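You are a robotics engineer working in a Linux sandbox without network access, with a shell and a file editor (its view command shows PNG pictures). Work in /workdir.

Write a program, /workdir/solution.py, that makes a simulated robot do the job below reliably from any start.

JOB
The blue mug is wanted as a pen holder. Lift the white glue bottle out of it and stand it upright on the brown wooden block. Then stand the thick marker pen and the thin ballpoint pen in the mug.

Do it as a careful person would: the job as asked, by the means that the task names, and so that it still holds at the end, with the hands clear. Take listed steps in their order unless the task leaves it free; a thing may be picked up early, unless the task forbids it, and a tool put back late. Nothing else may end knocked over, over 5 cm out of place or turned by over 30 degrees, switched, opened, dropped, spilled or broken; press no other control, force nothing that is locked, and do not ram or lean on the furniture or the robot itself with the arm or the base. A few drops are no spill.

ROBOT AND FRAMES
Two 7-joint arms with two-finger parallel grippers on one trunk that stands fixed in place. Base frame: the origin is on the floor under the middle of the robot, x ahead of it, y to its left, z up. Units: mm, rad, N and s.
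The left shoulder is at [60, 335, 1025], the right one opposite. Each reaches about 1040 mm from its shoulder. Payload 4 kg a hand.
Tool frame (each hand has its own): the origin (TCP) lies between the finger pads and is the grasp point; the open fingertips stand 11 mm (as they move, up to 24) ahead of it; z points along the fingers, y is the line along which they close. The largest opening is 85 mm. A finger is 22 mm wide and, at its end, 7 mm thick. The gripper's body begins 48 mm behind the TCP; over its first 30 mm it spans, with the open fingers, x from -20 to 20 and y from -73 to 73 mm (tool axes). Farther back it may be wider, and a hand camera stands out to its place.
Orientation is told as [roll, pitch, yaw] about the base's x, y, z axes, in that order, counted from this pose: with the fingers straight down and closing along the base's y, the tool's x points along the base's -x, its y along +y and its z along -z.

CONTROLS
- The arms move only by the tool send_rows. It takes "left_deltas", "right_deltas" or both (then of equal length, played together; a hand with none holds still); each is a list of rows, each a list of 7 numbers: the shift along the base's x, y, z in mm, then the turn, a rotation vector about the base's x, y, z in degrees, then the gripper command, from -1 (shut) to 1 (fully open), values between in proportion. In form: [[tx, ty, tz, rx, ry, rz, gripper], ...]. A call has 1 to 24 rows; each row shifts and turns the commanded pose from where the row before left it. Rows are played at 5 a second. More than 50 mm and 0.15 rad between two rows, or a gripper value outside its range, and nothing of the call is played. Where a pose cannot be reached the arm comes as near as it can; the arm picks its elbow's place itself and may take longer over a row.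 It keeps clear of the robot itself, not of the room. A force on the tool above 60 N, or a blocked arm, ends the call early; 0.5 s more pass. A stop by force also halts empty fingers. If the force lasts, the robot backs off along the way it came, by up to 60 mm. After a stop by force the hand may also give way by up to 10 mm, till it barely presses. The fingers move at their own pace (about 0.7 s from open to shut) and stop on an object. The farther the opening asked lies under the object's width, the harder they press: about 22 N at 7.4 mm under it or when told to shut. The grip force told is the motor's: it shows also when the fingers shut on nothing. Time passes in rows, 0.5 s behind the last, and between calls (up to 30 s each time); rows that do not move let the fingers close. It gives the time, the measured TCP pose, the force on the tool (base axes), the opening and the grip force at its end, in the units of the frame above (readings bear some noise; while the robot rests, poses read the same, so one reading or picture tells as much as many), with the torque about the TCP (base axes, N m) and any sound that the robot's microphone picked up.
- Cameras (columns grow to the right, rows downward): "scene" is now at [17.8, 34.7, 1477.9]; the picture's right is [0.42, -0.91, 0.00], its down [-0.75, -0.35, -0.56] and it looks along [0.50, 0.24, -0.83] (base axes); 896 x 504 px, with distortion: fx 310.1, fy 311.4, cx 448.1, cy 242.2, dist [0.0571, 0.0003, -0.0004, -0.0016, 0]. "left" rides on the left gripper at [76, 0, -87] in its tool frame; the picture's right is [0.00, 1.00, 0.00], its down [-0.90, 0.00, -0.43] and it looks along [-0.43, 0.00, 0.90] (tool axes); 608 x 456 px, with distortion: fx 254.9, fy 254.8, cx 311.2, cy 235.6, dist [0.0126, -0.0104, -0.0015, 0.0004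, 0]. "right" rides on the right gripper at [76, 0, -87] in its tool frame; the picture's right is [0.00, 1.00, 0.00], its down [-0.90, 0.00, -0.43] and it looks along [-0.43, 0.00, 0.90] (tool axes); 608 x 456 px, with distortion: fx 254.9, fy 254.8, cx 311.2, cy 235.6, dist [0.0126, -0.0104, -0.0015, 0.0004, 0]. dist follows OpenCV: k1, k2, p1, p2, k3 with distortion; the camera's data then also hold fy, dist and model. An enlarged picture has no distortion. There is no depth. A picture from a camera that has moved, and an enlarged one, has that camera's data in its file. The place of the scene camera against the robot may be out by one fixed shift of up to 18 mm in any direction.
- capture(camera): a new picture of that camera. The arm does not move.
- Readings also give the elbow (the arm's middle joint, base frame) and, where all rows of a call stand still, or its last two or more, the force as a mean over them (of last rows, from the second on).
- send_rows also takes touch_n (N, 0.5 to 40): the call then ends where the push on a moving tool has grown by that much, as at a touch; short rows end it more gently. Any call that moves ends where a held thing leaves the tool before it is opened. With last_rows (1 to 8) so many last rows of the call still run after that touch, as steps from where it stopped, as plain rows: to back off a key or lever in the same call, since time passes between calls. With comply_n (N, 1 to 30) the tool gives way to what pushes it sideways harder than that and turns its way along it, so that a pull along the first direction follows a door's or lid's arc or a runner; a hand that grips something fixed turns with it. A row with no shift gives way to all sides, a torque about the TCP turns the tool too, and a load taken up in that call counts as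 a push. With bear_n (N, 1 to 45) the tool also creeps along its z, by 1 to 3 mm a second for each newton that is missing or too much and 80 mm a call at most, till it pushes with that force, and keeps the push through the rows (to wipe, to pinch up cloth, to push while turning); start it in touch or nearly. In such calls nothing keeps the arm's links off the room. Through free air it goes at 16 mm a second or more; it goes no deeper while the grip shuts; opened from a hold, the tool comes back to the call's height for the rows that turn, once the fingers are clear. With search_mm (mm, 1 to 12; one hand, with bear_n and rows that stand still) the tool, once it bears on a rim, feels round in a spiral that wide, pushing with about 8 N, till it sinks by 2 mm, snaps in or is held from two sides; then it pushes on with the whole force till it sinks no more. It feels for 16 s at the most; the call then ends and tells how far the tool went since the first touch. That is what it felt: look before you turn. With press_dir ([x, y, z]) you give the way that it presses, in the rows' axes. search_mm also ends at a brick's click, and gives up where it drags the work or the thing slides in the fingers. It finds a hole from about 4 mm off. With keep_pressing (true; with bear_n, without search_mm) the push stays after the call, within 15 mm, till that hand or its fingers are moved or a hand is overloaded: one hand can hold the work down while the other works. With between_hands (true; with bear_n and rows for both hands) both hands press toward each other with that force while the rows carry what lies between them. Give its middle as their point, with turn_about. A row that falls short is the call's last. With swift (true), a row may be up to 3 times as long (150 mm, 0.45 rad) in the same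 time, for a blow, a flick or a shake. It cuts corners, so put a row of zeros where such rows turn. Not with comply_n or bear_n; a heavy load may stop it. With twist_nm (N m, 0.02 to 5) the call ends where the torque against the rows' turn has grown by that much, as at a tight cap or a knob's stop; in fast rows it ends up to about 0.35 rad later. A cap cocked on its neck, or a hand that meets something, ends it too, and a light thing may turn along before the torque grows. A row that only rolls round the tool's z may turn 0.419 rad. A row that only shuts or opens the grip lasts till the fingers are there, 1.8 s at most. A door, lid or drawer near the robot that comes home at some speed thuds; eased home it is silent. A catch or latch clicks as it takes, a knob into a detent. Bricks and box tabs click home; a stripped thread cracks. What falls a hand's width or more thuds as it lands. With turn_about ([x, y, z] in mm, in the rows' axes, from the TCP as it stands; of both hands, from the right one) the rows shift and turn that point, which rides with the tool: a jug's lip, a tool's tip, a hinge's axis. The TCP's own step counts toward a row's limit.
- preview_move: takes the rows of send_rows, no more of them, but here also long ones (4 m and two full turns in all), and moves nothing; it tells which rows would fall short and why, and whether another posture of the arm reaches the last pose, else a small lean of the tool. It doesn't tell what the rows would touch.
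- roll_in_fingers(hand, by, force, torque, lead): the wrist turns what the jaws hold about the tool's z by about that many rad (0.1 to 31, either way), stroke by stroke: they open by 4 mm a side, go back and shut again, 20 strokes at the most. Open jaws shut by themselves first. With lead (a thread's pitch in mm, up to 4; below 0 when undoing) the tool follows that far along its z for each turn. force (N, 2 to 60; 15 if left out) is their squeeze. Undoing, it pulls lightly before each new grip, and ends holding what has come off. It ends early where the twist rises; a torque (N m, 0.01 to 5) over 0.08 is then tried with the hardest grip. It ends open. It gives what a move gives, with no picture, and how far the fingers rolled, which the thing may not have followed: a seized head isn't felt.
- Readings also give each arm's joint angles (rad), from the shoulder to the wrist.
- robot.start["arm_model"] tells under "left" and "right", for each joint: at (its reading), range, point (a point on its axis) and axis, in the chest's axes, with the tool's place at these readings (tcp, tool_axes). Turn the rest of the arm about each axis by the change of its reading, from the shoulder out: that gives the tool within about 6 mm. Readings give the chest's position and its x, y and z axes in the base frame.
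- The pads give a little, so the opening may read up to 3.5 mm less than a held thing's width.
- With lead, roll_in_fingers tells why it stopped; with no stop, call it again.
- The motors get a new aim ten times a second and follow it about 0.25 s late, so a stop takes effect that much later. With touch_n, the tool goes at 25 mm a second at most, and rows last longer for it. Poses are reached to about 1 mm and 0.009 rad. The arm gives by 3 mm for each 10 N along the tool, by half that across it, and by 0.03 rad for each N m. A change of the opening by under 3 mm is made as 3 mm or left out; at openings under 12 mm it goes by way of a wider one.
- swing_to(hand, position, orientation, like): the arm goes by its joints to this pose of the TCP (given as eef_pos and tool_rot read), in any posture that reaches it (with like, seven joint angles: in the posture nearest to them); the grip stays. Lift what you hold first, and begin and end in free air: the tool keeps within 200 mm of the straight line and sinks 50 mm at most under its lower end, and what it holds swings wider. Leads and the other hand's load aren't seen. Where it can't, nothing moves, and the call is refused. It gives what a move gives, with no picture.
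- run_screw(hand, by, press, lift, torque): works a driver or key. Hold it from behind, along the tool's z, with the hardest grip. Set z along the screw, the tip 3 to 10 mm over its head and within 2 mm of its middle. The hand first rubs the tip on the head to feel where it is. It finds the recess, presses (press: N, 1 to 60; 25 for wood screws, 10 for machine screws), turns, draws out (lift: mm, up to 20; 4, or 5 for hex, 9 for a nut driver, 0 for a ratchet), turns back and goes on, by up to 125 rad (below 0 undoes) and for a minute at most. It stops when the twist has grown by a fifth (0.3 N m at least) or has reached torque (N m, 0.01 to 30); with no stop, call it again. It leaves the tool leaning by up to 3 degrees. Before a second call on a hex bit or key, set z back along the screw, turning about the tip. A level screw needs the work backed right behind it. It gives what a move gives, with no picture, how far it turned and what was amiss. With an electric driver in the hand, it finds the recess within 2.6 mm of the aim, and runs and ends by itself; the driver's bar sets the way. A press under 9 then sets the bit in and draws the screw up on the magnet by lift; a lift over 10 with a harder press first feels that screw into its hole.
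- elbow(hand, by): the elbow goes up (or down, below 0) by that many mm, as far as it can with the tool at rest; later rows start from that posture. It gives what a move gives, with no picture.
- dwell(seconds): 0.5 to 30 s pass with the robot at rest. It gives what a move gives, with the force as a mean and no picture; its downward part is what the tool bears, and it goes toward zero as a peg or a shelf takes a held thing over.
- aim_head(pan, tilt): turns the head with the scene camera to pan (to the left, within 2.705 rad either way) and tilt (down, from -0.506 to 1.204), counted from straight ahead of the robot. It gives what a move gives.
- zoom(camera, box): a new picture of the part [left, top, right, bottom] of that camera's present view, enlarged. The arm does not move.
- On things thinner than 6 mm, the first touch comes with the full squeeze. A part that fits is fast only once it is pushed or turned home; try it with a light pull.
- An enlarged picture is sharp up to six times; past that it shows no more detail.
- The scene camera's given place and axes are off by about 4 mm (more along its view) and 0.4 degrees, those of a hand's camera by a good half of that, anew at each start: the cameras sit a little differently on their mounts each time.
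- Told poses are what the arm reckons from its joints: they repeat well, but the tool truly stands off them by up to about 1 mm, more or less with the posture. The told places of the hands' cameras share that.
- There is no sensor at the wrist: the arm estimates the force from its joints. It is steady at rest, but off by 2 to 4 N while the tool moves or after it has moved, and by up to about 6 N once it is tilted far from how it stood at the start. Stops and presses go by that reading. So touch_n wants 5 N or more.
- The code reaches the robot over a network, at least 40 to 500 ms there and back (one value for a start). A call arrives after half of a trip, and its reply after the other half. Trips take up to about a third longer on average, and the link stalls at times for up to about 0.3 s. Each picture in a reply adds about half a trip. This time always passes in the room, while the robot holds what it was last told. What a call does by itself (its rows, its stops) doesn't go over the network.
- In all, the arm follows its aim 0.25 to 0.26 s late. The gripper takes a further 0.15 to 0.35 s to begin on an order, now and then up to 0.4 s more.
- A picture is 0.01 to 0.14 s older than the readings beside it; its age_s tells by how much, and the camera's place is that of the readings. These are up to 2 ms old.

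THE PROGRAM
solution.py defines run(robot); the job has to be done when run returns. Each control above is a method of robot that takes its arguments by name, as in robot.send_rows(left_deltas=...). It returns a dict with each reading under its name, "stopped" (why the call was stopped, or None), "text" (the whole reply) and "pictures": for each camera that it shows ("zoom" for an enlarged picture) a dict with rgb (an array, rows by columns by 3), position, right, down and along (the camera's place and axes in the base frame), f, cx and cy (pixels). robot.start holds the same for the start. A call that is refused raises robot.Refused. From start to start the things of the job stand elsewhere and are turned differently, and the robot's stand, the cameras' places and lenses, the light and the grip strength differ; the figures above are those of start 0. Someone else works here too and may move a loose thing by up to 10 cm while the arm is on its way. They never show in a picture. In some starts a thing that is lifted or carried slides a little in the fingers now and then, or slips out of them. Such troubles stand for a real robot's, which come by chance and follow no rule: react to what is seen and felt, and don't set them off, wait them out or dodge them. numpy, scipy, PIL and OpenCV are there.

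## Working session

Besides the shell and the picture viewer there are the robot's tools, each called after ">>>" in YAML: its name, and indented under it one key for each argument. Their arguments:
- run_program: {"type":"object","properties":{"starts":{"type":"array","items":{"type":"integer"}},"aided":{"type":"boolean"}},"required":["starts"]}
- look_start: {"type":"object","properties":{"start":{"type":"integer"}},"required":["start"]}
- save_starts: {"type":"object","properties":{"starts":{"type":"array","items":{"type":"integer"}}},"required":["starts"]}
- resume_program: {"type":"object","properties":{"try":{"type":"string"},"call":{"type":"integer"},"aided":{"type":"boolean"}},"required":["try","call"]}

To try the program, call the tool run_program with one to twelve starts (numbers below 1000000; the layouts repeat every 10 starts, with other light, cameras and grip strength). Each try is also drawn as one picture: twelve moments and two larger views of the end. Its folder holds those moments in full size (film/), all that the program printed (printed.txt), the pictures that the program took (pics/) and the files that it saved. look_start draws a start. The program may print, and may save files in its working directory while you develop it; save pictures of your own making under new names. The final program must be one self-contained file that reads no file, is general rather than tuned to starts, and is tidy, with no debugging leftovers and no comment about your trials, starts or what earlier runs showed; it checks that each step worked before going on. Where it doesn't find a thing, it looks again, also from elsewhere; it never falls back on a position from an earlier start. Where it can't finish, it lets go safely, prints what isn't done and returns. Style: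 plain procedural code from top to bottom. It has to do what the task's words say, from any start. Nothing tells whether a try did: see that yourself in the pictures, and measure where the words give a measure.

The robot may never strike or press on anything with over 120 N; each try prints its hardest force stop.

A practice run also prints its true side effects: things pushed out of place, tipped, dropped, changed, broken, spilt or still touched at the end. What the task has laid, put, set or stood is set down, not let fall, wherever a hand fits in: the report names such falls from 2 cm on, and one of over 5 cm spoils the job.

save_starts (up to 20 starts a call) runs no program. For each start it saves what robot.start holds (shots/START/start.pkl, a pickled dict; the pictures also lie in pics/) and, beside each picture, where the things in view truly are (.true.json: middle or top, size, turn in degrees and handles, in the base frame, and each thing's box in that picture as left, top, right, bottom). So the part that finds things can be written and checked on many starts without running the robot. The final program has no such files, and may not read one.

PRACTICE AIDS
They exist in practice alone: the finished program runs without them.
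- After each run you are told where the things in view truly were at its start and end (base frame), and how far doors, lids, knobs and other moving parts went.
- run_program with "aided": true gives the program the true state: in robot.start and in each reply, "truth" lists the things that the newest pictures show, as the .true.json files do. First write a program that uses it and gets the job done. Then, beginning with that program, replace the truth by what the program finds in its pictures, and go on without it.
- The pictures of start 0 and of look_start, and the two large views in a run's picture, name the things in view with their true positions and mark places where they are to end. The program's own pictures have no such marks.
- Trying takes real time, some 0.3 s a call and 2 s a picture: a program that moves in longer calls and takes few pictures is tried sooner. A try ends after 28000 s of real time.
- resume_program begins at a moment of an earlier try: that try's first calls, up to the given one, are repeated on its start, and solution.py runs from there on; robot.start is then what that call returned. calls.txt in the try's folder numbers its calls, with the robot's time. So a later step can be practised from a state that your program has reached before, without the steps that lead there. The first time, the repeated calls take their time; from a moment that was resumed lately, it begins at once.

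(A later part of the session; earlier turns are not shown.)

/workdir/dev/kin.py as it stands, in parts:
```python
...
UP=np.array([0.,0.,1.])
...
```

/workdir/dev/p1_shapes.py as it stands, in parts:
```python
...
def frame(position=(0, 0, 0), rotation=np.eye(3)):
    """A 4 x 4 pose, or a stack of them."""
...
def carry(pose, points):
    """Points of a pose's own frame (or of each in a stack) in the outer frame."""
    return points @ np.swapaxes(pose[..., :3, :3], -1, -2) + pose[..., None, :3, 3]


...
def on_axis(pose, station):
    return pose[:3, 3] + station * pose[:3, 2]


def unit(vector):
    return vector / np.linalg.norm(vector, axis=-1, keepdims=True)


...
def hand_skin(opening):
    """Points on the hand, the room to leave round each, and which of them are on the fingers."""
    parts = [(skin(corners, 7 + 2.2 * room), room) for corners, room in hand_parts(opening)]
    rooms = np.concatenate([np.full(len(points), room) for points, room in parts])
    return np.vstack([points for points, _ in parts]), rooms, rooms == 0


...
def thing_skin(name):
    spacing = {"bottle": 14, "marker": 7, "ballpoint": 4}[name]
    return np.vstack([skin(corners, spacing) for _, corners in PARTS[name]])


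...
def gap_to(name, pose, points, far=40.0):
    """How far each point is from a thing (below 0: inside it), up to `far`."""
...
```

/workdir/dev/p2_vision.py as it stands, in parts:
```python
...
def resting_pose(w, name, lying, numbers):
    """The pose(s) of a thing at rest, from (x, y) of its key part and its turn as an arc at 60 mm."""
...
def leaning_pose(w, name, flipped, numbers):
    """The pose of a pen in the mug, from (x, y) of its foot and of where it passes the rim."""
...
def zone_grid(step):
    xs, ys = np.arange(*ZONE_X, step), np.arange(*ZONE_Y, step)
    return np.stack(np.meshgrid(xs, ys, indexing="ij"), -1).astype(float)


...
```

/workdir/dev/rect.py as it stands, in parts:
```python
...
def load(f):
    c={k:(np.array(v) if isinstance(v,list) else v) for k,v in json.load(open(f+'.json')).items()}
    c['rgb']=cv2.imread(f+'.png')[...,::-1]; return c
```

```bash
cd /workdir && cat dev/e3.py && cat dev/e4.py && cat runs/008_start0/printed.txt | cut -c1-330 | tail -60
```

```text
import pickle
def put(robot,h,end,far,L,rad,a,g_from,az,lean,off,mug,opening):
    far=np.array(far,float); gp=np.array(end)+far*g_from; gp[2]=765+rad
    psi=np.degrees(np.arctan2(-far[1],-far[0])); R=pointing(psi,-a)
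    ar=np.radians(a)
    # pen axis crosses the pad this far inside its lowest corner
    corner=np.array([11 if a else 0,0,23.5])
    low=gp.copy(); low[2]=765+1
    p=low-R@corner
    g=opening/42.5-1
    grip(robot,h,g)
    swing(robot,h,p+[0,0,130],R)
    robot.capture(camera=h)
    move(robot,h,p+[0,0,40],R,g)
    robot.capture(camera=h)
    move(robot,h,p+[0,0,6],R,g,step=15)
    move(robot,h,p+[0,0,-6],R,g,step=1,touch_n=6)
    pt,_=tool_pose(S['r'],h); print('touch corner z',(pt+R@corner)[2])
    pt[2]+=2.0
    move(robot,h,pt,R,g)
    grip(robot,h,-1)
    robot.capture(camera=h)
    pt,Rt=tool_pose(S['r'],h)
    tip_t=Rt.T@(np.array(end)+far*L-pt); d_t=Rt.T@far
    move(robot,h,pt+[0,0,150],R,-1,step=20)
    print([t for t in robot.capture(camera=h)['truth'] if 'pen' in t['name']])
    R2=pointing(az,90-a-lean); d=R2@d_t
    u=np.array([np.cos(np.radians(az)),np.sin(np.radians(az)),0]); s=np.cross(UP,u)
    bottom=np.array([mug[0],mug[1],772+rad*np.sin(np.radians(lean))])+s*off-u*44*np.tan(np.radians(lean))
    p2=bottom-R2@tip_t
    swing(robot,h,p2-d*115,R2)
    print([t for t in robot.capture(camera=h)['truth'] if 'pen' in t['name']])
    zoom_at(robot,'scene',bottom+[0,0,110],130)
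    move(robot,h,p2-d*8,R2,-1,step=12)
    robot.capture(camera=h)
    move(robot,h,p2+d*6,R2,-1,step=1,touch_n=5)
    print([t for t in robot.capture(camera=h)['truth'] if 'pen' in t['name']])
    grip(robot,h,(2*rad+12)/42.5-1)
    p3,_=tool_pose(S['r'],h)
    move(robot,h,p3-R2[:,2]*60+[0,0,10],R2,(2*rad+12)/42.5-1,step=15)
    move(robot,h,p3-R2[:,2]*100+[0,0,90],R2,1)
    print([t for t in robot.capture(camera=h)['truth'] if 'pen' in t['name']])
    zoom_at(robot,'scene',bottom+[0,0,60],130)
def run(robot):
    robot.start['arm_model']=pickle.loads(AM)
    r=S['r']=robot.start
    move(robot,'left',[680,20,1050],pointing(-25,60),1)
    move(robot,'right',[520,-450,1050],pointing(50,80),1)
    put(robot,'left',[622.5,23.2,774],[-0.4226,-0.9063,0],135,9,20,12,-10,18,0,[770,120],40)
    put(robot,'left',[670,19,769.5],[0,-1,0],118,4.5,25,8,-10,5,-20,[770,120],28)
import pickle,itertools
FLIP=np.diag([1.,-1,-1])
def orient(a): return Rot.from_euler('ZXY',np.asarray(a,float)*[1,1,-1],degrees=True).as_matrix()@FLIP
def go(robot,goals):
    rows={}
    for h,g in goals.items():
        p,R=tool_pose(S['r'],h); a=Rot.from_matrix(R@FLIP).as_euler('ZXY',degrees=True)*[1,1,-1]
        az=np.degrees(np.arctan2(p[1]-(335 if h=='left' else -335),p[0]-60)); a[0]=az+(a[0]-az+180)%360-180
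        P=np.linspace(np.r_[p,a],g,25); Rs=orient(P[:,3:])
        rows[h+'_deltas']=np.c_[np.diff(P[:,:3],axis=0),Rot.from_matrix(Rs[1:]@Rs[:-1].transpose(0,2,1)).as_rotvec(degrees=True),np.ones(24)].tolist()
    
    r=robot.send_rows(**rows); S["r"]=r
def run(robot):
    r=S['r']=robot.start
    T={t['name']:t for t in r['truth']}
    a=robot.aim_head(pan=0.0,tilt=0.78); print(list(a['pictures']))
    go(robot,{'left':[480,340,1080,-50,0,55],'right':[480,-340,1080,50,0,55]})
    out={'r':{k:v for k,v in S['r'].items() if k!='pictures'}}
    for cam in ('scene','left','right'):
        c=robot.capture(camera=cam); T.update({t['name']:t for t in c['truth']}); c=c['pictures'][cam]; out[cam+'_raw']=c
    for cam in ('scene','left','right'):
        c=out[cam+'_raw']
        if cam=='scene': P=np.array(list(itertools.product((450,1030),(-380,380),(765,850))))
        else: P=np.array([np.array(T[n]['centre'])+d for n in ('glue bottle','burnishing block','marker pen','ballpoint pen','mug') for d in np.r_[np.eye(3),-np.eye(3)[:2]]*90])
        uv=np.array([proj(c,p) for p in P]); H,W=c['rgb'].shape[:2]
        box=np.clip(np.r_[uv.min(0),uv.max(0)],0,[W,H,W,H]).astype(int).tolist()
        z=robot.zoom(camera=cam,box=box); out[cam]=z['pictures']['zoom']; T.update({t['name']:t for t in z['truth']})
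    out['truth']=T
    pickle.dump(out,open('survey.pkl','wb'))
move t 57.3 left [680.3, 19.9, 1050.0] [0.005, 1.049, 2.705] F [2.9, 2.2, 0.1] w 85.2 0.0 q [0.497, 0.447, 0.035, 1.812, -0.086, -0.168, 0.056] {}
move t 59.6 right [519.9, -450.1, 1050.7] [0.026, 1.398, -2.245] F [0.3, 0.2, 0.0] w 85.2 0.0 q [-0.988, 0.66, -0.08, 1.859, -1.26, 1.522, 2.525] {}
grip t 61.0 left [680.7, 19.8, 1049.5] [0.005, 1.049, 2.704] F [2.8, 2.3, 0.4] w 40.3 0.0 q [0.497, 0.449, 0.033, 1.812, -0.084, -0.168, 0.056] {}
   ik [ 0.33  0.92 -0.07  0.87 -0.3   1.39 -1.45] [0.]
swing t 66.2 left [616.8, 10.5, 921.5] [0.002, -0.347, -2.012] F [-0.4, -1.0, -1.0] w 40.3 0.1 q [0.342, 0.92, -0.033, 0.867, -0.326, 1.391, -1.428] {}
move t 67.5 left [616.5, 9.4, 832.3] [-0.001, -0.353, -2.002] F [-0.1, -0.8, 1.2] w 40.3 0.0 q [0.325, 1.007, -0.072, 0.984, -0.314, 1.196, -1.381] {}
move t 68.8 left [616.2, 11.2, 798.3] [-0.003, -0.351, -2.002] F [-0.1, -0.9, -0.4] w 40.3 0.1 q [0.321, 1.047, -0.073, 1.014, -0.318, 1.131, -1.354] {}
move t 71.9 left [616.1, 10.1, 789.3] [-0.002, -0.351, -2.011] F [-0.6, 0.8, 1.6] w 40.3 0.1 q [0.325, 1.061, -0.073, 1.012, -0.318, 1.121, -1.346] {'stopped': "stopped in row 13 (left hand): the force on the tool changed by as much as was asked; the commanded pose now lies on the row's line, as far along as the tool got", 'stop
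touch corner z 763.4550018349488
move t 72.6 left [616.1, 9.9, 791.3] [0.005, -0.347, -2.014] F [0.2, 0.0, 0.0] w 40.3 0.1 q [0.325, 1.052, -0.073, 1.025, -0.316, 1.108, -1.342] {}
grip t 74.0 left [616.1, 9.9, 791.3] [0.007, -0.346, -2.005] F [0.0, -0.3, 0.4] w 16.7 21.6 q [0.326, 1.049, -0.072, 1.03, -0.319, 1.103, -1.349] {}
move t 76.3 left [616.2, 10.0, 941.4] [-0.003, -0.341, -2.009] F [-0.2, -1.2, -2.3] w 16.7 21.7 q [0.34, 0.911, -0.049, 0.822, -0.304, 1.442, -1.459] {}
[{'name': 'marker pen', 'centre': [593.0, -38.0, 924.0], 'size': [135.0, 20.0, 18.0], 'yaw': -115.0, 'tilt': 1, 'foot_top_z': [914.0, 933.0]}, {'name': 'ballpoint pen', 'centre': [670.0, -40.0, 769.0], 'size': [118.0, 9.0, 9.0], 'yaw': -90.0, 'tilt': 0, 'foot_top_z': [765.0, 774.0]}]
   ik [ 0.43  0.69  0.17  1.4   0.16  0.16 -0.32] [0.]
swing t 83.0 left [812.2, 111.5, 1004.1] [-0.006, 0.902, 2.967] F [2.6, 2.9, 0.3] w 16.7 21.8 q [0.422, 0.691, 0.162, 1.393, 0.211, 0.176, -0.365] {}
[{'name': 'marker pen', 'centre': [812.0, 112.0, 949.0], 'size': [135.0, 20.0, 18.0], 'yaw': 171.0, 'tilt': 70, 'foot_top_z': [883.0, 1016.0]}, {'name': 'ballpoint pen', 'centre': [670.0, -40.0, 769.0], 'size': [118.0, 9.0, 9.0], 'yaw': -90.0, 'tilt': 0, 'foot_top_z': [765.0, 774.0]}]
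move t 85.9 left [778.2, 117.9, 901.7] [0.005, 0.911, 2.967] F [2.6, 2.3, 0.4] w 16.7 21.5 q [0.513, 0.789, 0.288, 1.635, 0.164, -0.166, -0.403] {}
move t 89.4 left [776.9, 118.9, 894.2] [0.005, 0.914, 2.965] F [4.0, 1.8, 2.4] w 16.7 22.3 q [0.518, 0.801, 0.297, 1.648, 0.157, -0.192, -0.401] {'stopped': "stopped in row 14 (left hand): the force on the tool changed by as much as was asked; the commanded pose now lies on the row's line, as far along as the tool got", 'stopped
[{'name': 'marker pen', 'centre': [779.0, 119.0, 839.0], 'size': [135.0, 20.0, 18.0], 'yaw': 168.0, 'tilt': 73, 'foot_top_z': [771.0, 906.0]}, {'name': 'ballpoint pen', 'centre': [670.0, -40.0, 769.0], 'size': [118.0, 9.0, 9.0], 'yaw': -90.0, 'tilt': 0, 'foot_top_z': [765.0, 774.0]}]
grip t 90.7 left [776.5, 118.5, 894.2] [0.004, 0.909, 2.97] F [3.0, 1.6, 1.4] w 30.1 0.2 q [0.524, 0.801, 0.302, 1.644, 0.15, -0.18, -0.403] {}
move t 92.2 left [730.1, 126.3, 941.1] [0.005, 0.909, 2.97] F [0.8, 1.5, 1.8] w 30.1 0.1 q [0.581, 0.644, 0.339, 1.785, 0.141, -0.162, -0.382] {}
move t 93.9 left [698.8, 132.7, 1046.1] [-0.002, 0.908, 2.964] F [2.3, 1.9, -0.5] w 85.2 0.1 q [0.613, 0.414, 0.34, 1.763, 0.162, 0.091, -0.342] {}
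[{'name': 'marker pen', 'centre': [793.0, 136.0, 832.0], 'size': [135.0, 20.0, 18.0], 'yaw': -172.0, 'tilt': 92, 'foot_top_z': [769.0, 895.0]}, {'name': 'ballpoint pen', 'centre': [670.0, -40.0, 769.0], 'size': [118.0, 9.0, 9.0], 'yaw': -90.0, 'tilt': 0, 'foot_top_z': [765.0, 774.0]}]
grip t 95.8 left [698.8, 132.7, 1045.7] [-0.003, 0.908, 2.964] F [2.2, 1.9, -0.6] w 27.9 0.0 q [0.613, 0.414, 0.34, 1.763, 0.162, 0.091, -0.342] {}
   ik [ 0.26  0.92 -0.09  0.9  -0.36  1.2  -1.77] [0.]
swing t 100.7 left [670.0, 11.1, 921.3] [-0.001, -0.435, -1.573] F [0.3, 1.9, -0.5] w 27.9 0.0 q [0.264, 0.923, -0.087, 0.899, -0.368, 1.21, -1.768] {}
move t 102.0 left [670.1, 10.9, 833.2] [0.002, -0.441, -1.569] F [0.7, -0.9, -0.8] w 27.9 0.1 q [0.253, 1.007, -0.101, 1.021, -0.396, 1.011, -1.681] {}
move t 103.3 left [669.6, 10.4, 797.4] [-0.002, -0.431, -1.569] F [1.0, 0.1, -0.1] w 27.9 0.0 q [0.258, 1.056, -0.099, 1.033, -0.4, 0.96, -1.66] {}
move t 106.8 left [670.4, 11.5, 790.4] [-0.002, -0.44, -1.567] F [0.3, 0.3, 0.2] w 28.5 0.7 q [0.251, 1.068, -0.105, 1.037, -0.407, 0.948, -1.646] {'stopped': "stopped in row 12 (left hand): the force on the tool changed by as much as was asked; the commanded pose now lies on the row's line, as far along as the tool got", 'stopp
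touch corner z 764.452966125491
move t 107.7 left [669.9, 11.5, 792.6] [0.0, -0.435, -1.574] F [0.9, 0.7, -1.7] w 27.9 0.2 q [0.255, 1.063, -0.103, 1.037, -0.401, 0.953, -1.646] {}
grip t 109.1 left [670.3, 10.5, 792.1] [0.0, -0.431, -1.578] F [1.3, -0.5, -1.1] w 8.7 21.8 q [0.257, 1.066, -0.099, 1.026, -0.4, 0.96, -1.648] {}
move t 111.3 left [669.9, 11.0, 942.4] [0.004, -0.44, -1.567] F [1.5, 0.0, -2.0] w 8.7 21.7 q [0.272, 0.901, -0.066, 0.881, -0.387, 1.241, -1.778] {}
[{'name': 'marker pen', 'centre': [793.0, 136.0, 832.0], 'size': [135.0, 20.0, 18.0], 'yaw': -172.0, 'tilt': 92, 'foot_top_z': [769.0, 895.0]}, {'name': 'ballpoint pen', 'centre': [670.0, -40.0, 920.0], 'size': [118.0, 9.0, 9.0], 'yaw': -90.0, 'tilt': 1, 'foot_top_z': [915.0, 925.0]}]
   ik [ 0.54  0.62  0.23  1.71 -0.39 -0.22  0.17] [0.]
Traceback (most recent call last):
  File "solution.py", line 124, in run
    put(robot,'left',[670,19,769.5],[0,-1,0],118,4.5,25,8,-10,5,-20,[770,120],28)
    ~~~^^^^^^^^^^^^^^^^^^^^^^^^^^^^^^^^^^^^^^^^^^^^^^^^^^^^^^^^^^^^^^^^^^^^^^^^^^
  File "solution.py", line 105, in put
    swing(robot,h,p2-d*115,R2)
    ~~~~~^^^^^^^^^^^^^^^^^^^^^
  File "solution.py", line 64, in swing
    r=robot.swing_to(hand=h,position=[float(v) for v in p],orientation=[float(v) for v in Rot.from_matrix(R@DOWN_POSE.T).as_euler('xyz')],like=[float(v) for v in q])
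Refused: it found no way there; nothing moved
```

```bash
cd /workdir && python -c "
import pickle,numpy as np
d=pickle.load(open('shots/3/start.pkl','rb'))
for k,v in d.items():
    if k=='pictures':
        for c,p in v.items(): print(c,{a:(b if a!='rgb' else b.shape) for a,b in p.items()})
    elif k=='text': print(k,v[:100])
    else: print(k,v)
"; cat shots/3/pics/*scene*.true.json | head -c 3000
```

```text
stopped None
text t: 0.0
left_eef_pos: [349.7, 137.4, 1175.1]
left_tool_rot: [-0.002, 0.0, 0.0]
left_ft_force: [0.0, 0
t 0.0
left_eef_pos [349.7, 137.4, 1175.1]
left_tool_rot [-0.002, 0.0, 0.0]
left_ft_force [0.0, 0.0, 0.0]
left_torque [0.0, 0.0, 0.0]
left_grip_width 85.2
left_gripper_force 0.1
left_joint angles [0.457, 0.091, -0.141, 1.351, 0.012, 1.7, 2.545]
left_elbow [96.1, 318.0, 1444.0]
right_eef_pos [412.0, -204.1, 1128.5]
right_tool_rot [0.002, -0.001, 0.002]
right_ft_force [0.0, 0.0, 0.0]
right_torque [0.0, 0.0, 0.0]
right_grip_width 85.2
right_gripper_force 0.1
right_joint angles [-0.489, 0.298, -1.138, 1.417, 0.271, 1.592, 2.519]
right_elbow [160.1, -394.1, 1429.0]
chest position [-0.1, -0.1, 1024.9]
chest axes [[1.0, 0.0, 0.0], [0.0, 1.0, 0.0], [0.0, 0.0, 1.0]]
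head pan, tilt [-0.101, 0.726]
scene {'position': array([  41.9,   -9.9, 1501.1]), 'right': array([-0.1011, -0.9949,  0.    ]), 'down': array([-0.66  ,  0.0671, -0.7483]), 'along': array([ 0.7445, -0.0757, -0.6634]), 'f': 403.0, 'cx': 448.1, 'cy': 242.2, 'fy': 404.8, 'dist': array([ 0.0571,  0.0003, -0.0004, -0.0016,  0.    ]), 'model': 'radial', 'age_s': 0.07, 'rgb': (504, 896, 3)}
right {'position': array([ 335.6, -203.9, 1216. ]), 'right': array([-0.0016,  1.    ,  0.0028]), 'down': array([9.021e-01, 2.000e-04, 4.316e-01]), 'along': array([ 0.4316,  0.0032, -0.9021]), 'f': 254.9, 'cx': 311.2, 'cy': 235.6, 'fy': 254.8, 'dist': array([ 0.0126, -0.0104, -0.0015,  0.0004,  0.    ]), 'model': 'radial', 'age_s': 0.076, 'rgb': (456, 608, 3)}
left {'position': array([ 272.8,  138.4, 1261.8]), 'right': array([3.e-04, 1.e+00, 3.e-04]), 'down': array([ 9.032e-01, -5.000e-04,  4.295e-01]), 'along': array([ 4.295e-01,  2.000e-04, -9.032e-01]), 'f': 254.9, 'cx': 311.2, 'cy': 235.6, 'fy': 254.8, 'dist': array([ 0.0126, -0.0104, -0.0015,  0.0004,  0.    ]), 'model': 'radial', 'age_s': 0.075, 'rgb': (456, 608, 3)}
arm_model {'left': {'at': [0.4578, 0.09041, -0.1412, 1.35158, 0.01187, 1.70013, 2.54504], 'range': [[-3.05433, 3.05433], [-2.19911, 2.19911], [-3.05433, 3.05433], [0.03491, 2.53073], [-3.05433, 3.05433], [-2.04204, 2.04204], [-3.05433, 3.05433]], 'point': [[60.0, 330.0, -128.4], [62.4, 334.8, 0.0], [82.2, 332.1, 209.5], [95.7, 318.5, 419.1], [263.1, 197.1, 446.2], [349.8, 137.9, 459.9], [349.7, 137.6, 292.4]], 'axis': [[0.0, 0.0, -1.0], [0.4419, 0.8971, 0.0], [0.081, -0.0399, 0.9959], [0.5632, 0.8262, -0.0127], [0.8203, -0.5572, 0.1293], [0.562, 0.8271, -0.0009], [-0.0002, -0.001, -1.0]], 'slides': [False, False, False, False, False, False, False], 'tcp': [349.7, 137.5, 150.4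], 'tool_axes': [[-1.0, 0.0003, 0.0002], [0.0003, 1.0, -0.001], [-0.0002, -0.001, -1.0]]}, 'right': {'at': [-0.48922, 0.29845, -1.13743, 1.41756, 0.27035, 1.59209, 2.51903], 'range': [[-3.05433, 3.05433], [-2.19911, 2.19911], [-3.05433, 3.05433], [0.03491, 2.53073], [-3.05433, 3.05433], [-2.04204, 2.04204], [-3.05433, 3.05433]], 'point': [[60.0, -330.0, -128.4], [57.5, -334.7, 0.0], [109.1, -369.4, 201.1], [160.0, -393.5, 403.9], [325.5, -266.8, 410.6], [411.3, -204.8, 413.1], [411.6, -204.4, 245.6]], 'axis': [[0.0, 0.0, 1.0], [0.4699, 0.8827, 0.0], [-0.2595, 0.1381, -0.9558], [-0.5684, 0.7783, 0.2668], [-0.8113, -0.5842, -0.0239], [-0.5844, 0.8115, -0.0003], [-0.0024, -0.0013, 1.0]], 'slides': [False, False, False, False, False, False, False], 'tcp': [412.0, -204.2, 103.6], 'tool_axes': [[-1.0, -0.0016, -0.0024], [-0.0016, 1.0, 0.0013], [0.0024, 0.0013, -1.0]]}}
{"time_s": 0.0, "things": [{"name": "glue bottle", "centre": [720.0, 70.0, 859.0], "size": [66.0, 42.0, 175.0], "yaw": -90.0, "tilt": 0, "foot_top_z": [772.0, 947.0], "box": [374, 229, 404, 270]}, {"name": "burnishing block", "centre": [715.0, -96.0, 776.0], "size": [120.0, 70.0, 22.0], "yaw": -92.0, "tilt": 0, "foot_top_z": [765.0, 787.0], "box": [434, 266, 485, 294]}, {"name": "marker pen", "centre": [561.0, -74.0, 774.0], "size": [135.0, 20.0, 18.0], "yaw": 60.0, "tilt": 0, "foot_top_z": [765.0, 783.0], "box": [429, 320, 489, 348]}, {"name": "mug", "centre": [720.0, 52.0, 812.0], "size": [116.0, 78.0, 95.0], "yaw": -90.0, "tilt": 0, "foot_top_z": [765.0, 860.0], "handles": [[720.0, -2.0, 820.0]], "box": [371, 249, 422, 298]}, {"name": "ballpoint pen", "centre": [620.0, -90.0, 769.0], "size": [118.0, 9.0, 9.0], "yaw": -90.0, "tilt": 0, "foot_top_z": [765.0, 774.0], "box": [437, 308, 487, 315]}, {"name": "scrubbing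 brush", "centre": [657.0, -260.0, 802.0], "size": [163.0, 63.0, 84.0], "yaw": 0.0, "tilt": 0, "foot_top_z": [760.0, 844.0], "handles": [[647.0, -260.0, 835.0]], "box": [515, 260, 550, 321]}]}
```

View /workdir/my/v3.png

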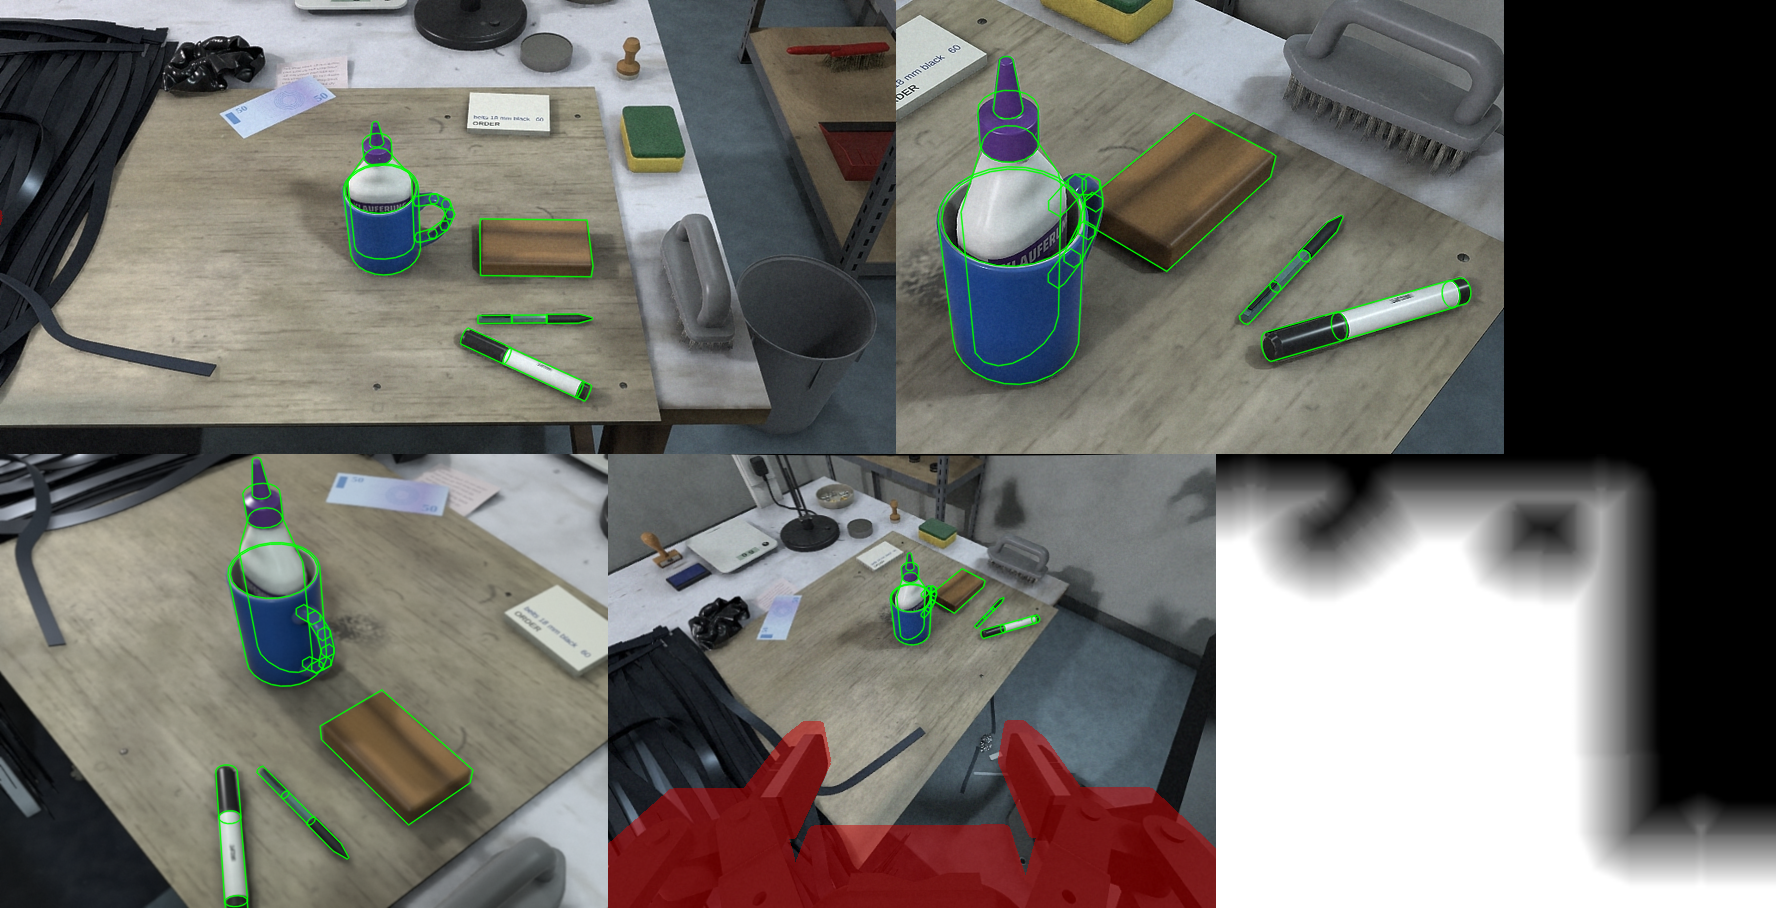

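```bash
cd /workdir && cat > dev/pt.py <<'EOF'
import pickle,glob,time,sys,json
exec(open('dev/clean.py').read())
np.set_printoptions(precision=0,suppress=True,linewidth=200)
NM={'mug':'mug','bottle':'glue bottle','block':'burnishing block','marker':'marker pen','ballpoint':'ballpoint pen'}
def world(s):
    T={}
    for f in glob.glob(f'shots/{s}/pics/*.true.json')+glob.glob(f'shots/1{s}/pics/*.true.json'):
        T.update({t['name']:t for t in json.load(open(f))['things']})
    w=set_up(SimpleNamespace(start=pickle.load(open(f'shots/{s}/start.pkl','rb'))))
    w.table=765.; w.front=T['mug']['centre'][0]-230; w.clutter=np.full(zone_grid(5).shape[:2],200.)
    for h in HANDS: put(w,h,mirrored(h,POST))
    for n in PARTS:
        t=T[NM[n]]; c=np.array(t['centre'][:2])+([0,18] if n=='mug' else 0)
        w.poses[n]=resting_pose(w,n,n in PENS,[*c,np.radians(t['yaw'])*60])
        if n in PENS: w.poses[n][:2,3]+=c-on_axis(w.poses[n],LENGTH[n]/2)[:2]
    return w
def put(w,h,p):
    T=tool_frames(p); w.read[h+'_eef_pos']=T[:3,3]; w.read[h+'_tool_rot']=Rotation.from_matrix(T[:3,:3]*[-1,1,-1]).as_euler('xyz'); w.arms[h].heading=p[3]
def rooms(w,h,pose,op,ign):
    p,r,_=hand_skin(op); p=carry(tool_frames(pose),p)
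    return {n[:3]:round(float((gap_to(n,w.poses[n],p)-r).min())) for n in w.poses if n!=ign and (gap_to(n,w.poses[n],p)-r).min()<20}
if __name__=='__main__':
  for s in range(10):
    w=world(s); print('layout',s)
    for n in TARGET:
        t0=time.time(); g=next(grips(w,n,None),None); t1=time.time()
        if g is None: print('  NO GRIP',n); continue
        h=g.hand; w.arms[h].opening=g.opening; r1=route(w,h,g.near); t2=time.time()
        a=f'  {n[:4]} {g.key} c{g.cost:.1f} {g.goal} {rooms(w,h,g.goal,g.opening,None)} far{r1[-1][:3]}'
        put(w,h,g.goal); w.held=as_held(w,n,g,tool_frames(g.goal)); w.arms[h].opening=0
        p=placings(w,w.held,TARGET[n],None)[0]; t3=time.time(); r2=route(w,h,p.near)
        P=tool_frames(p.goal)@w.held.grip
        print(a,f'\n       -> c{p.cost:.1f} {p.numbers} {rooms(w,h,p.goal,p.release,n)} own',{k[:3]:round(float(gap_to(k,w.poses[k],carry(P,thing_skin(n))).min())) for k in ('mug','marker') if k!=n},f'over{r2[-1][2]-p.near[2]:.0f} t{t1-t0:.1f} {t2-t1:.1f} {t3-t2:.1f}')
        if n=='bottle': w.poses[n]=frame(8*UP)@P
        else:
            d=unit((on_axis(P,LENGTH[n]-w.held.foot)-on_axis(P,w.held.foot))[:2]); w.poses[n]=leaning_pose(w,n,w.held.foot>0,np.r_[-20*d,30*d])
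        w.held=None; put(w,h,mirrored(h,POST))
EOF
python dev/pt.py
```

```text
layout 0
  bott ('right', 0) c0.6 [765. 117. 915.  33.   0.  70.] {} far[765. 117. 995.] 
       -> c0.6 [10.  0.  0.  0.  0. -8.] {} own {'mug': 40, 'mar': 40} over63 t0.4 0.0 0.2
  mark ('right', (1, 30, 0, 20)) c1.3 [ 570.  -90.  792. -115.    0.  -30.] {'mar': 10} far[570. -90. 905.] 
       -> c1.0 [-5. -1.  4. -2. -8.  0.] {'mug': 17} own {'mug': 19} over0 t1.0 0.0 0.6
  ball ('left', (-1, 30, 0, 20)) c1.5 [670.  14. 792.  90.   0. -30.] {'mug': 15, 'bal': 11} far[670.  14. 978.] 
       -> c3.3 [ 13.  -3.   7. -21.   9.   9.] {'mug': 11} own {'mug': 9, 'mar': 7} over38 t1.2 0.0 0.8
layout 1
  bott ('left', 0) c0.6 [815. 122. 915. -16.   0.  70.] {} far[815. 122. 995.] 
       -> c1.9 [23.  0.  0.  0.  0. -8.] {} own {'mug': 40, 'mar': 40} over63 t0.2 0.0 0.2
  mark ('left', (1, 30, 0, 20)) c1.3 [ 626.  200.  792. -153.    0.  -30.] {'mar': 10} far[626. 200. 905.] 
       -> c0.8 [  4.  -2.   9. -11.  -6.  -1.] {'mug': 15} own {'mug': 14} over0 t0.9 0.0 0.6
  ball ('left', (-1, 40, 15, 20)) c2.2 [718.  18. 792. 105.   0. -40.] {'bal': 10} far[ 718.   18. 1012.] 
       -> c2.7 [-11.  -5.   1.  -2. -23.   4.] {'mug': 12, 'mar': 14} own {'mug': 9, 'mar': 7} over38 t1.2 0.0 0.9
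layout 2
  bott ('left', 0) c0.6 [815.  72. 915. -19.   0.  70.] {} far[815.  72. 995.] 
       -> c0.5 [ 1.  0.  0.  0.  0. -8.] {} own {'mug': 40, 'mar': 40} over63 t0.3 0.0 0.2
  mark ('right', (1, 30, 0, 20)) c1.4 [ 610. -104.  792.  123.    0.  -30.] {'mar': 10} far[ 610. -104.  905.] 
       -> c1.0 [-3.  3.  6. -8.  5. -4.] {'mug': 14} own {'mug': 18} over0 t1.0 0.0 0.6
  ball ('left', (-1, 40, 15, 20)) c2.3 [718. -32. 792. 105.   0. -40.] {'bal': 10} far[718. -32. 948.] 
       -> c2.8 [ -2.  -1.  -4.   2. -22.   7.] {'mug': 11} own {'mug': 9, 'mar': 8} over38 t1.3 0.0 0.9
layout 3
  bott ('right', 0) c0.6 [715.  67. 915.  31.   0.  70.] {} far[715.  67. 995.] 
       -> c0.7 [ 7.  0.  0.  0.  0. -8.] {} own {'mug': 40, 'mar': 40} over63 t0.3 0.0 0.2
  mark ('right', (-1, 30, 0, 20)) c1.3 [ 532. -123.  792. -120.    0.  -30.] {'mar': 10} far[ 532. -123.  933.] 
       -> c0.9 [  6.  -3.   7.   4. -10.   1.] {'mug': 17} own {'mug': 16} over0 t1.0 0.0 0.7
  ball ('left', (-1, 30, 0, 20)) c1.3 [620. -36. 792.  90.   0. -30.] {'mug': 15, 'bal': 11} far[ 620.  -36. 1013.] 
       -> c3.6 [  8.  -2.  10. -26.   2.   8.] {'mug': 14, 'mar': 17} own {'mug': 8, 'mar': 7} over38 t1.3 0.0 0.9
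layout 4
  bott ('right', 0) c0.6 [715.  17. 915.  28.   0.  70.] {} far[715.  17. 995.] 
       -> c1.4 [37.  0.  0.  0.  0. -8.] {} own {'mug': 40, 'mar': 40} over63 t0.3 0.0 0.2
  mark ('left', (1, 30, 0, 20)) c1.2 [544. 133. 792. 113.   0. -30.] {'mar': 10} far[544. 133. 905.] 
       -> c0.8 [  4.   1.   8. -10.   0.  -1.] {'mug': 14} own {'mug': 18} over0 t1.0 0.0 0.6
  ball ('left', (-1, 30, 0, 20)) c1.4 [620. -86. 792.  90.   0. -30.] {'mug': 15, 'bal': 11} far[ 620.  -86. 1013.] 
       -> c3.2 [ -0.  -3.   3.  -8. -23.   7.] {'mug': 11, 'mar': 19} own {'mug': 7, 'mar': 8} over38 t1.3 0.0 0.9
layout 5
  bott ('left', 0) c0.6 [815.  72. 915. -19.   0.  70.] {} far[815.  72. 995.] 
       -> c2.1 [-15.   0.   0.   0.   0.  -8.] {} own {'mug': 40, 'mar': 40} over63 t0.3 0.0 0.2
  mark ('right', (-1, 30, 0, 20)) c1.2 [ 616. -104.  792. -108.    0.  -30.] {'mar': 10} far[ 616. -104.  905.] 
       -> c1.0 [-3.  3.  6. -8.  5. -4.] {'mug': 14} own {'mug': 17} over0 t1.1 0.0 0.6
  ball ('left', (-1, 40, 15, 20)) c2.3 [718. -32. 792. 105.   0. -40.] {'bal': 10} far[718. -32. 982.] 
       -> c2.9 [ -2.  -1.  -4.   2. -22.   7.] {'mug': 11} own {'mug': 9, 'mar': 7} over38 t1.3 0.0 0.9
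layout 6
  bott ('right', 0) c0.6 [765.  17. 915.  27.   0.  70.] {} far[765.  17. 995.] 
       -> c0.6 [ 9.  0.  0.  0.  0. -8.] {} own {'mug': 40, 'mar': 40} over63 t0.3 0.0 0.2
  mark ('left', (-1, 30, 0, 20)) c1.2 [579.  90. 792.  96.   0. -30.] {'mar': 10} far[579.  90. 905.] 
       -> c0.8 [ 6. -0.  5. -2. -1. -1.] {'mug': 15} own {'mug': 19} over0 t0.9 0.0 0.6
  ball ('left', (-1, 40, 0, 20)) c2.0 [670. -82. 792.  90.   0. -40.] {'mug': 10, 'bal': 11} far[670. -82. 948.] 
       -> c2.7 [  6.  -1.   3.  -6. -21.   7.] {'mug': 13} own {'mug': 9, 'mar': 8} over38 t1.2 0.0 0.8
layout 7
  bott ('right', 0) c0.6 [765.  17. 915.  27.   0.  70.] {} far[765.  17. 995.] 
       -> c1.7 [33.  0.  0.  0.  0. -8.] {} own {'mug': 40, 'mar': 40} over63 t0.2 0.0 0.2
  mark ('right', (1, 40, 0, 20)) c2.0 [ 597.  -10.  792. -123.    0.  -40.] {'mar': 10} far[597. -10. 909.] 
       -> c0.9 [-6.  2.  4. -4. -4. -2.] {'mug': 16} own {'mug': 20} over0 t1.1 0.0 0.6
  ball ('left', (-1, 40, 0, 20)) c2.0 [670. -82. 792.  90.   0. -40.] {'mug': 10, 'bal': 11} far[670. -82. 982.] 
       -> c2.9 [ 18.  -0.  -7.   2. -22.   7.] {'mug': 10} own {'mug': 9, 'mar': 9} over38 t1.3 0.0 0.8
layout 8
  bott ('left', 0) c0.6 [815. 122. 915. -16.   0.  70.] {} far[815. 122. 995.] 
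       -> c0.7 [ 5.  0.  0.  0.  0. -8.] {} own {'mug': 40, 'mar': 40} over63 t0.3 0.0 0.2
  mark ('left', (-1, 30, 0, 20)) c1.6 [ 636.  140.  792. -106.    0.  -30.] {'mar': 10} far[636. 140. 905.] 
       -> c0.9 [  3.  -4.  12. -12.   0.  -1.] {'mug': 13} own {'mug': 15} over0 t1.0 0.0 0.6
  ball ('left', (-1, 40, 15, 20)) c2.2 [718.  18. 792. 105.   0. -40.] {'bal': 10} far[718.  18. 948.] 
       -> c3.0 [13.  1. -4.  4. 23.  5.] {'mug': 9} own {'mug': 8, 'mar': 8} over38 t1.4 0.0 0.9
layout 9
  bott ('right', 0) c0.6 [765.  67. 915.  30.   0.  70.] {} far[765.  67. 995.] 
       -> c0.7 [-16.   0.   0.   0.   0.  -8.] {} own {'mug': 40, 'mar': 40} over63 t0.2 0.0 0.2
  mark ('right', (-1, 40, 0, 20)) c1.7 [619. 181. 792. 181.   0. -40.] {'mar': 10} far[619. 181. 909.] 
       -> c1.0 [-10.   2.   6.  -5.   5.  -4.] {'mug': 15} own {'mug': 19} over0 t1.0 0.0 0.6
  ball ('left', (-1, 30, 0, 20)) c1.7 [670. -36. 792.  90.   0. -30.] {'mug': 15, 'bal': 11} far[670. -36. 962.] 
       -> c3.2 [ -2.  -1.  -4.   2. -22.   7.] {'mug': 9} own {'mug': 9, 'mar': 7} over38 t1.3 0.0 0.9
```

```bash
cd /workdir && sed -i 's|/ (60 if target else 200, 25, 25)) \*\* 2)|/ (60 if target else 200, 25, 14)) ** 2)|' dev/p3_motion.py && dev/build.sh log
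```

```text
1196 solution.py
```

>>> run_program:
  starts: [40]
  aided: true

```text
start 40: the program ran to its end; ended at 159 s after 82 calls; force stops 0; side effects: glue tipped; picture: runs/011_start40/film.png
truly, at the start (base frame, mm): glue bottle middle [770.0, 120.0, 859.0], turned -90.0 degrees; burnishing block middle [834.0, -59.0, 776.0], turned -85.0 degrees; marker pen middle [594.0, -38.0, 774.0], turned -115.0 degrees; mug middle [770.0, 102.0, 812.0], turned -90.0 degrees; ballpoint pen middle [670.0, -40.0, 769.0], turned -90.0 degrees
truly, at the end (base frame, mm): glue bottle middle [762.0, -131.0, 786.0], turned 54.0 degrees; burnishing block middle [836.0, -57.0, 776.0], turned -85.0 degrees; marker pen middle [594.0, -38.0, 774.0], turned -115.0 degrees; mug middle [770.0, 102.0, 812.0], turned -90.0 degrees; ballpoint pen middle [670.0, -40.0, 769.0], turned -90.0 degrees; scrubbing brush middle [707.0, -210.0, 802.0], turned 0.0 degrees
 w28.8 F[2.9, -1.1, 0.1] q[0.5, 1.1, -0.2, 1.1, 0.9, 1.0, 1.3]  {"right joints allow a turn about the tool's z of": [5.411, -1.745]}
   t134 r n17 [715, -95, 793, 140, 0, -35] w28.8 F[3.7, 0.5, 0.9] q[0.5, 1.1, -0.2, 1.1, 0.9, 1.0, 1.3] STOP stopped in row 7 (right hand): the force on the tool changed by as much as was asked; the  {"right joints allow a turn about the tool's z of": [5.411, -1.745], 'stopped in row 7 (right hand)': "the force on the tool changed by as much as was asked; the commanded pose now lies on the row's l
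   t136 r n1 [714, -96, 793, 140, 0, -35] w49.7 F[3.6, 1.4, 0.3] q[0.5, 1.1, -0.2, 1.1, 0.9, 1.0, 1.3]  {"right joints allow a turn about the tool's z of": [5.411, -1.745]}
   t141 r n24 [714, -95, 937, 140, 0, -35] w49.7 F[2.1, -0.3, -2.5] q[0.5, 0.9, -0.2, 1.0, 0.8, 1.2, 1.5]  {"right joints allow a turn about the tool's z of": [5.411, -1.571]}
   t145 r n17 [714, -96, 1038, 140, 0, -35] w49.7 F[3.9, -1.0, -2.0] q[0.5, 0.8, -0.3, 0.8, 0.8, 1.4, 1.7]  {"right joints allow a turn about the tool's z of": [5.061, -1.396]}
   t150 r n20 [480, -340, 1080, 50, 0, 55] w49.7 F[-1.9, -0.9, -1.3] q[-1.2, 0.2, -0.6, 2.0, -1.0, 1.1, 2.0]  {"right joints allow a turn about the tool's z of": [5.061, -1.047]}
   t151 r n1 [480, -340, 1080, 50, 0, 55] w85.2 F[-1.8, -0.9, -1.6] q[-1.2, 0.2, -0.6, 2.0, -1.0, 1.1, 2.0]  {"right joints allow a turn about the tool's z of": [5.061, -1.047]}
LOOK10 tb765.3 cpu1.1  | mug m0.78 s2.9 d[0,-1,0] | bot m0.70 s2.9 @[723, -198, 786] y122 e0 d[-39,-67,0] | blo m0.78 s2.8 d[0,1,0] | mar m0.72 s2.8 d[2,-1,0] | bal m0.68 s2.6 d[0,0,1]
CLOSE_IN {'bottle'} None
  NO PLAN
LOOK11 tb765.7 cpu0.8  | mug m0.78 s2.9 d[0,-1,1] | bot m0.70 s2.9 @[730, -198, 787] y122 e0 d[-32,-67,1] | blo m0.78 s2.9 d[0,2,1] | mar m0.72 s2.8 d[2,-1,1] | bal m0.66 s2.4 d[0,1,1]
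CLOSE_IN {'bottle'} None
  NO PLAN
LOOK12 tb765.8 cpu0.9  | mug m0.78 s2.9 d[1,-1,1] | bot m0.70 s2.9 d[-34,-63,1] | blo m0.78 s2.9 d[1,1,1] | mar m0.72 s2.8 d[2,-1,1] | bal m0.66 s2.5 d[0,0,1]
CLOSE_IN {'bottle'} None
  NO PLAN
LOOK13 tb765.5 cpu0.8  | mug m0.78 s2.9 d[1,0,0] | bot m0.70 s2.9 d[-34,-62,0] | blo m0.77 s2.9 d[0,1,0] | mar m0.71 s2.8 d[2,-1,0] | bal m0.65 s2.5 d[0,0,1]
CLOSE_IN {'bottle'} None
  NO PLAN
LOOK14 tb765.4 cpu0.9  | mug m0.79 s2.9 d[1,0,0] | bot m0.70 s2.9 d[-34,-64,0] | blo m0.77 s2.9 d[0,2,0] | mar m0.71 s2.8 d[2,0,0] | bal m0.66 s2.5 d[0,0,1]
Not done: the bottle to the block, the marker to the mug, the ballpoint to the mug
real 117 cpu 23
```

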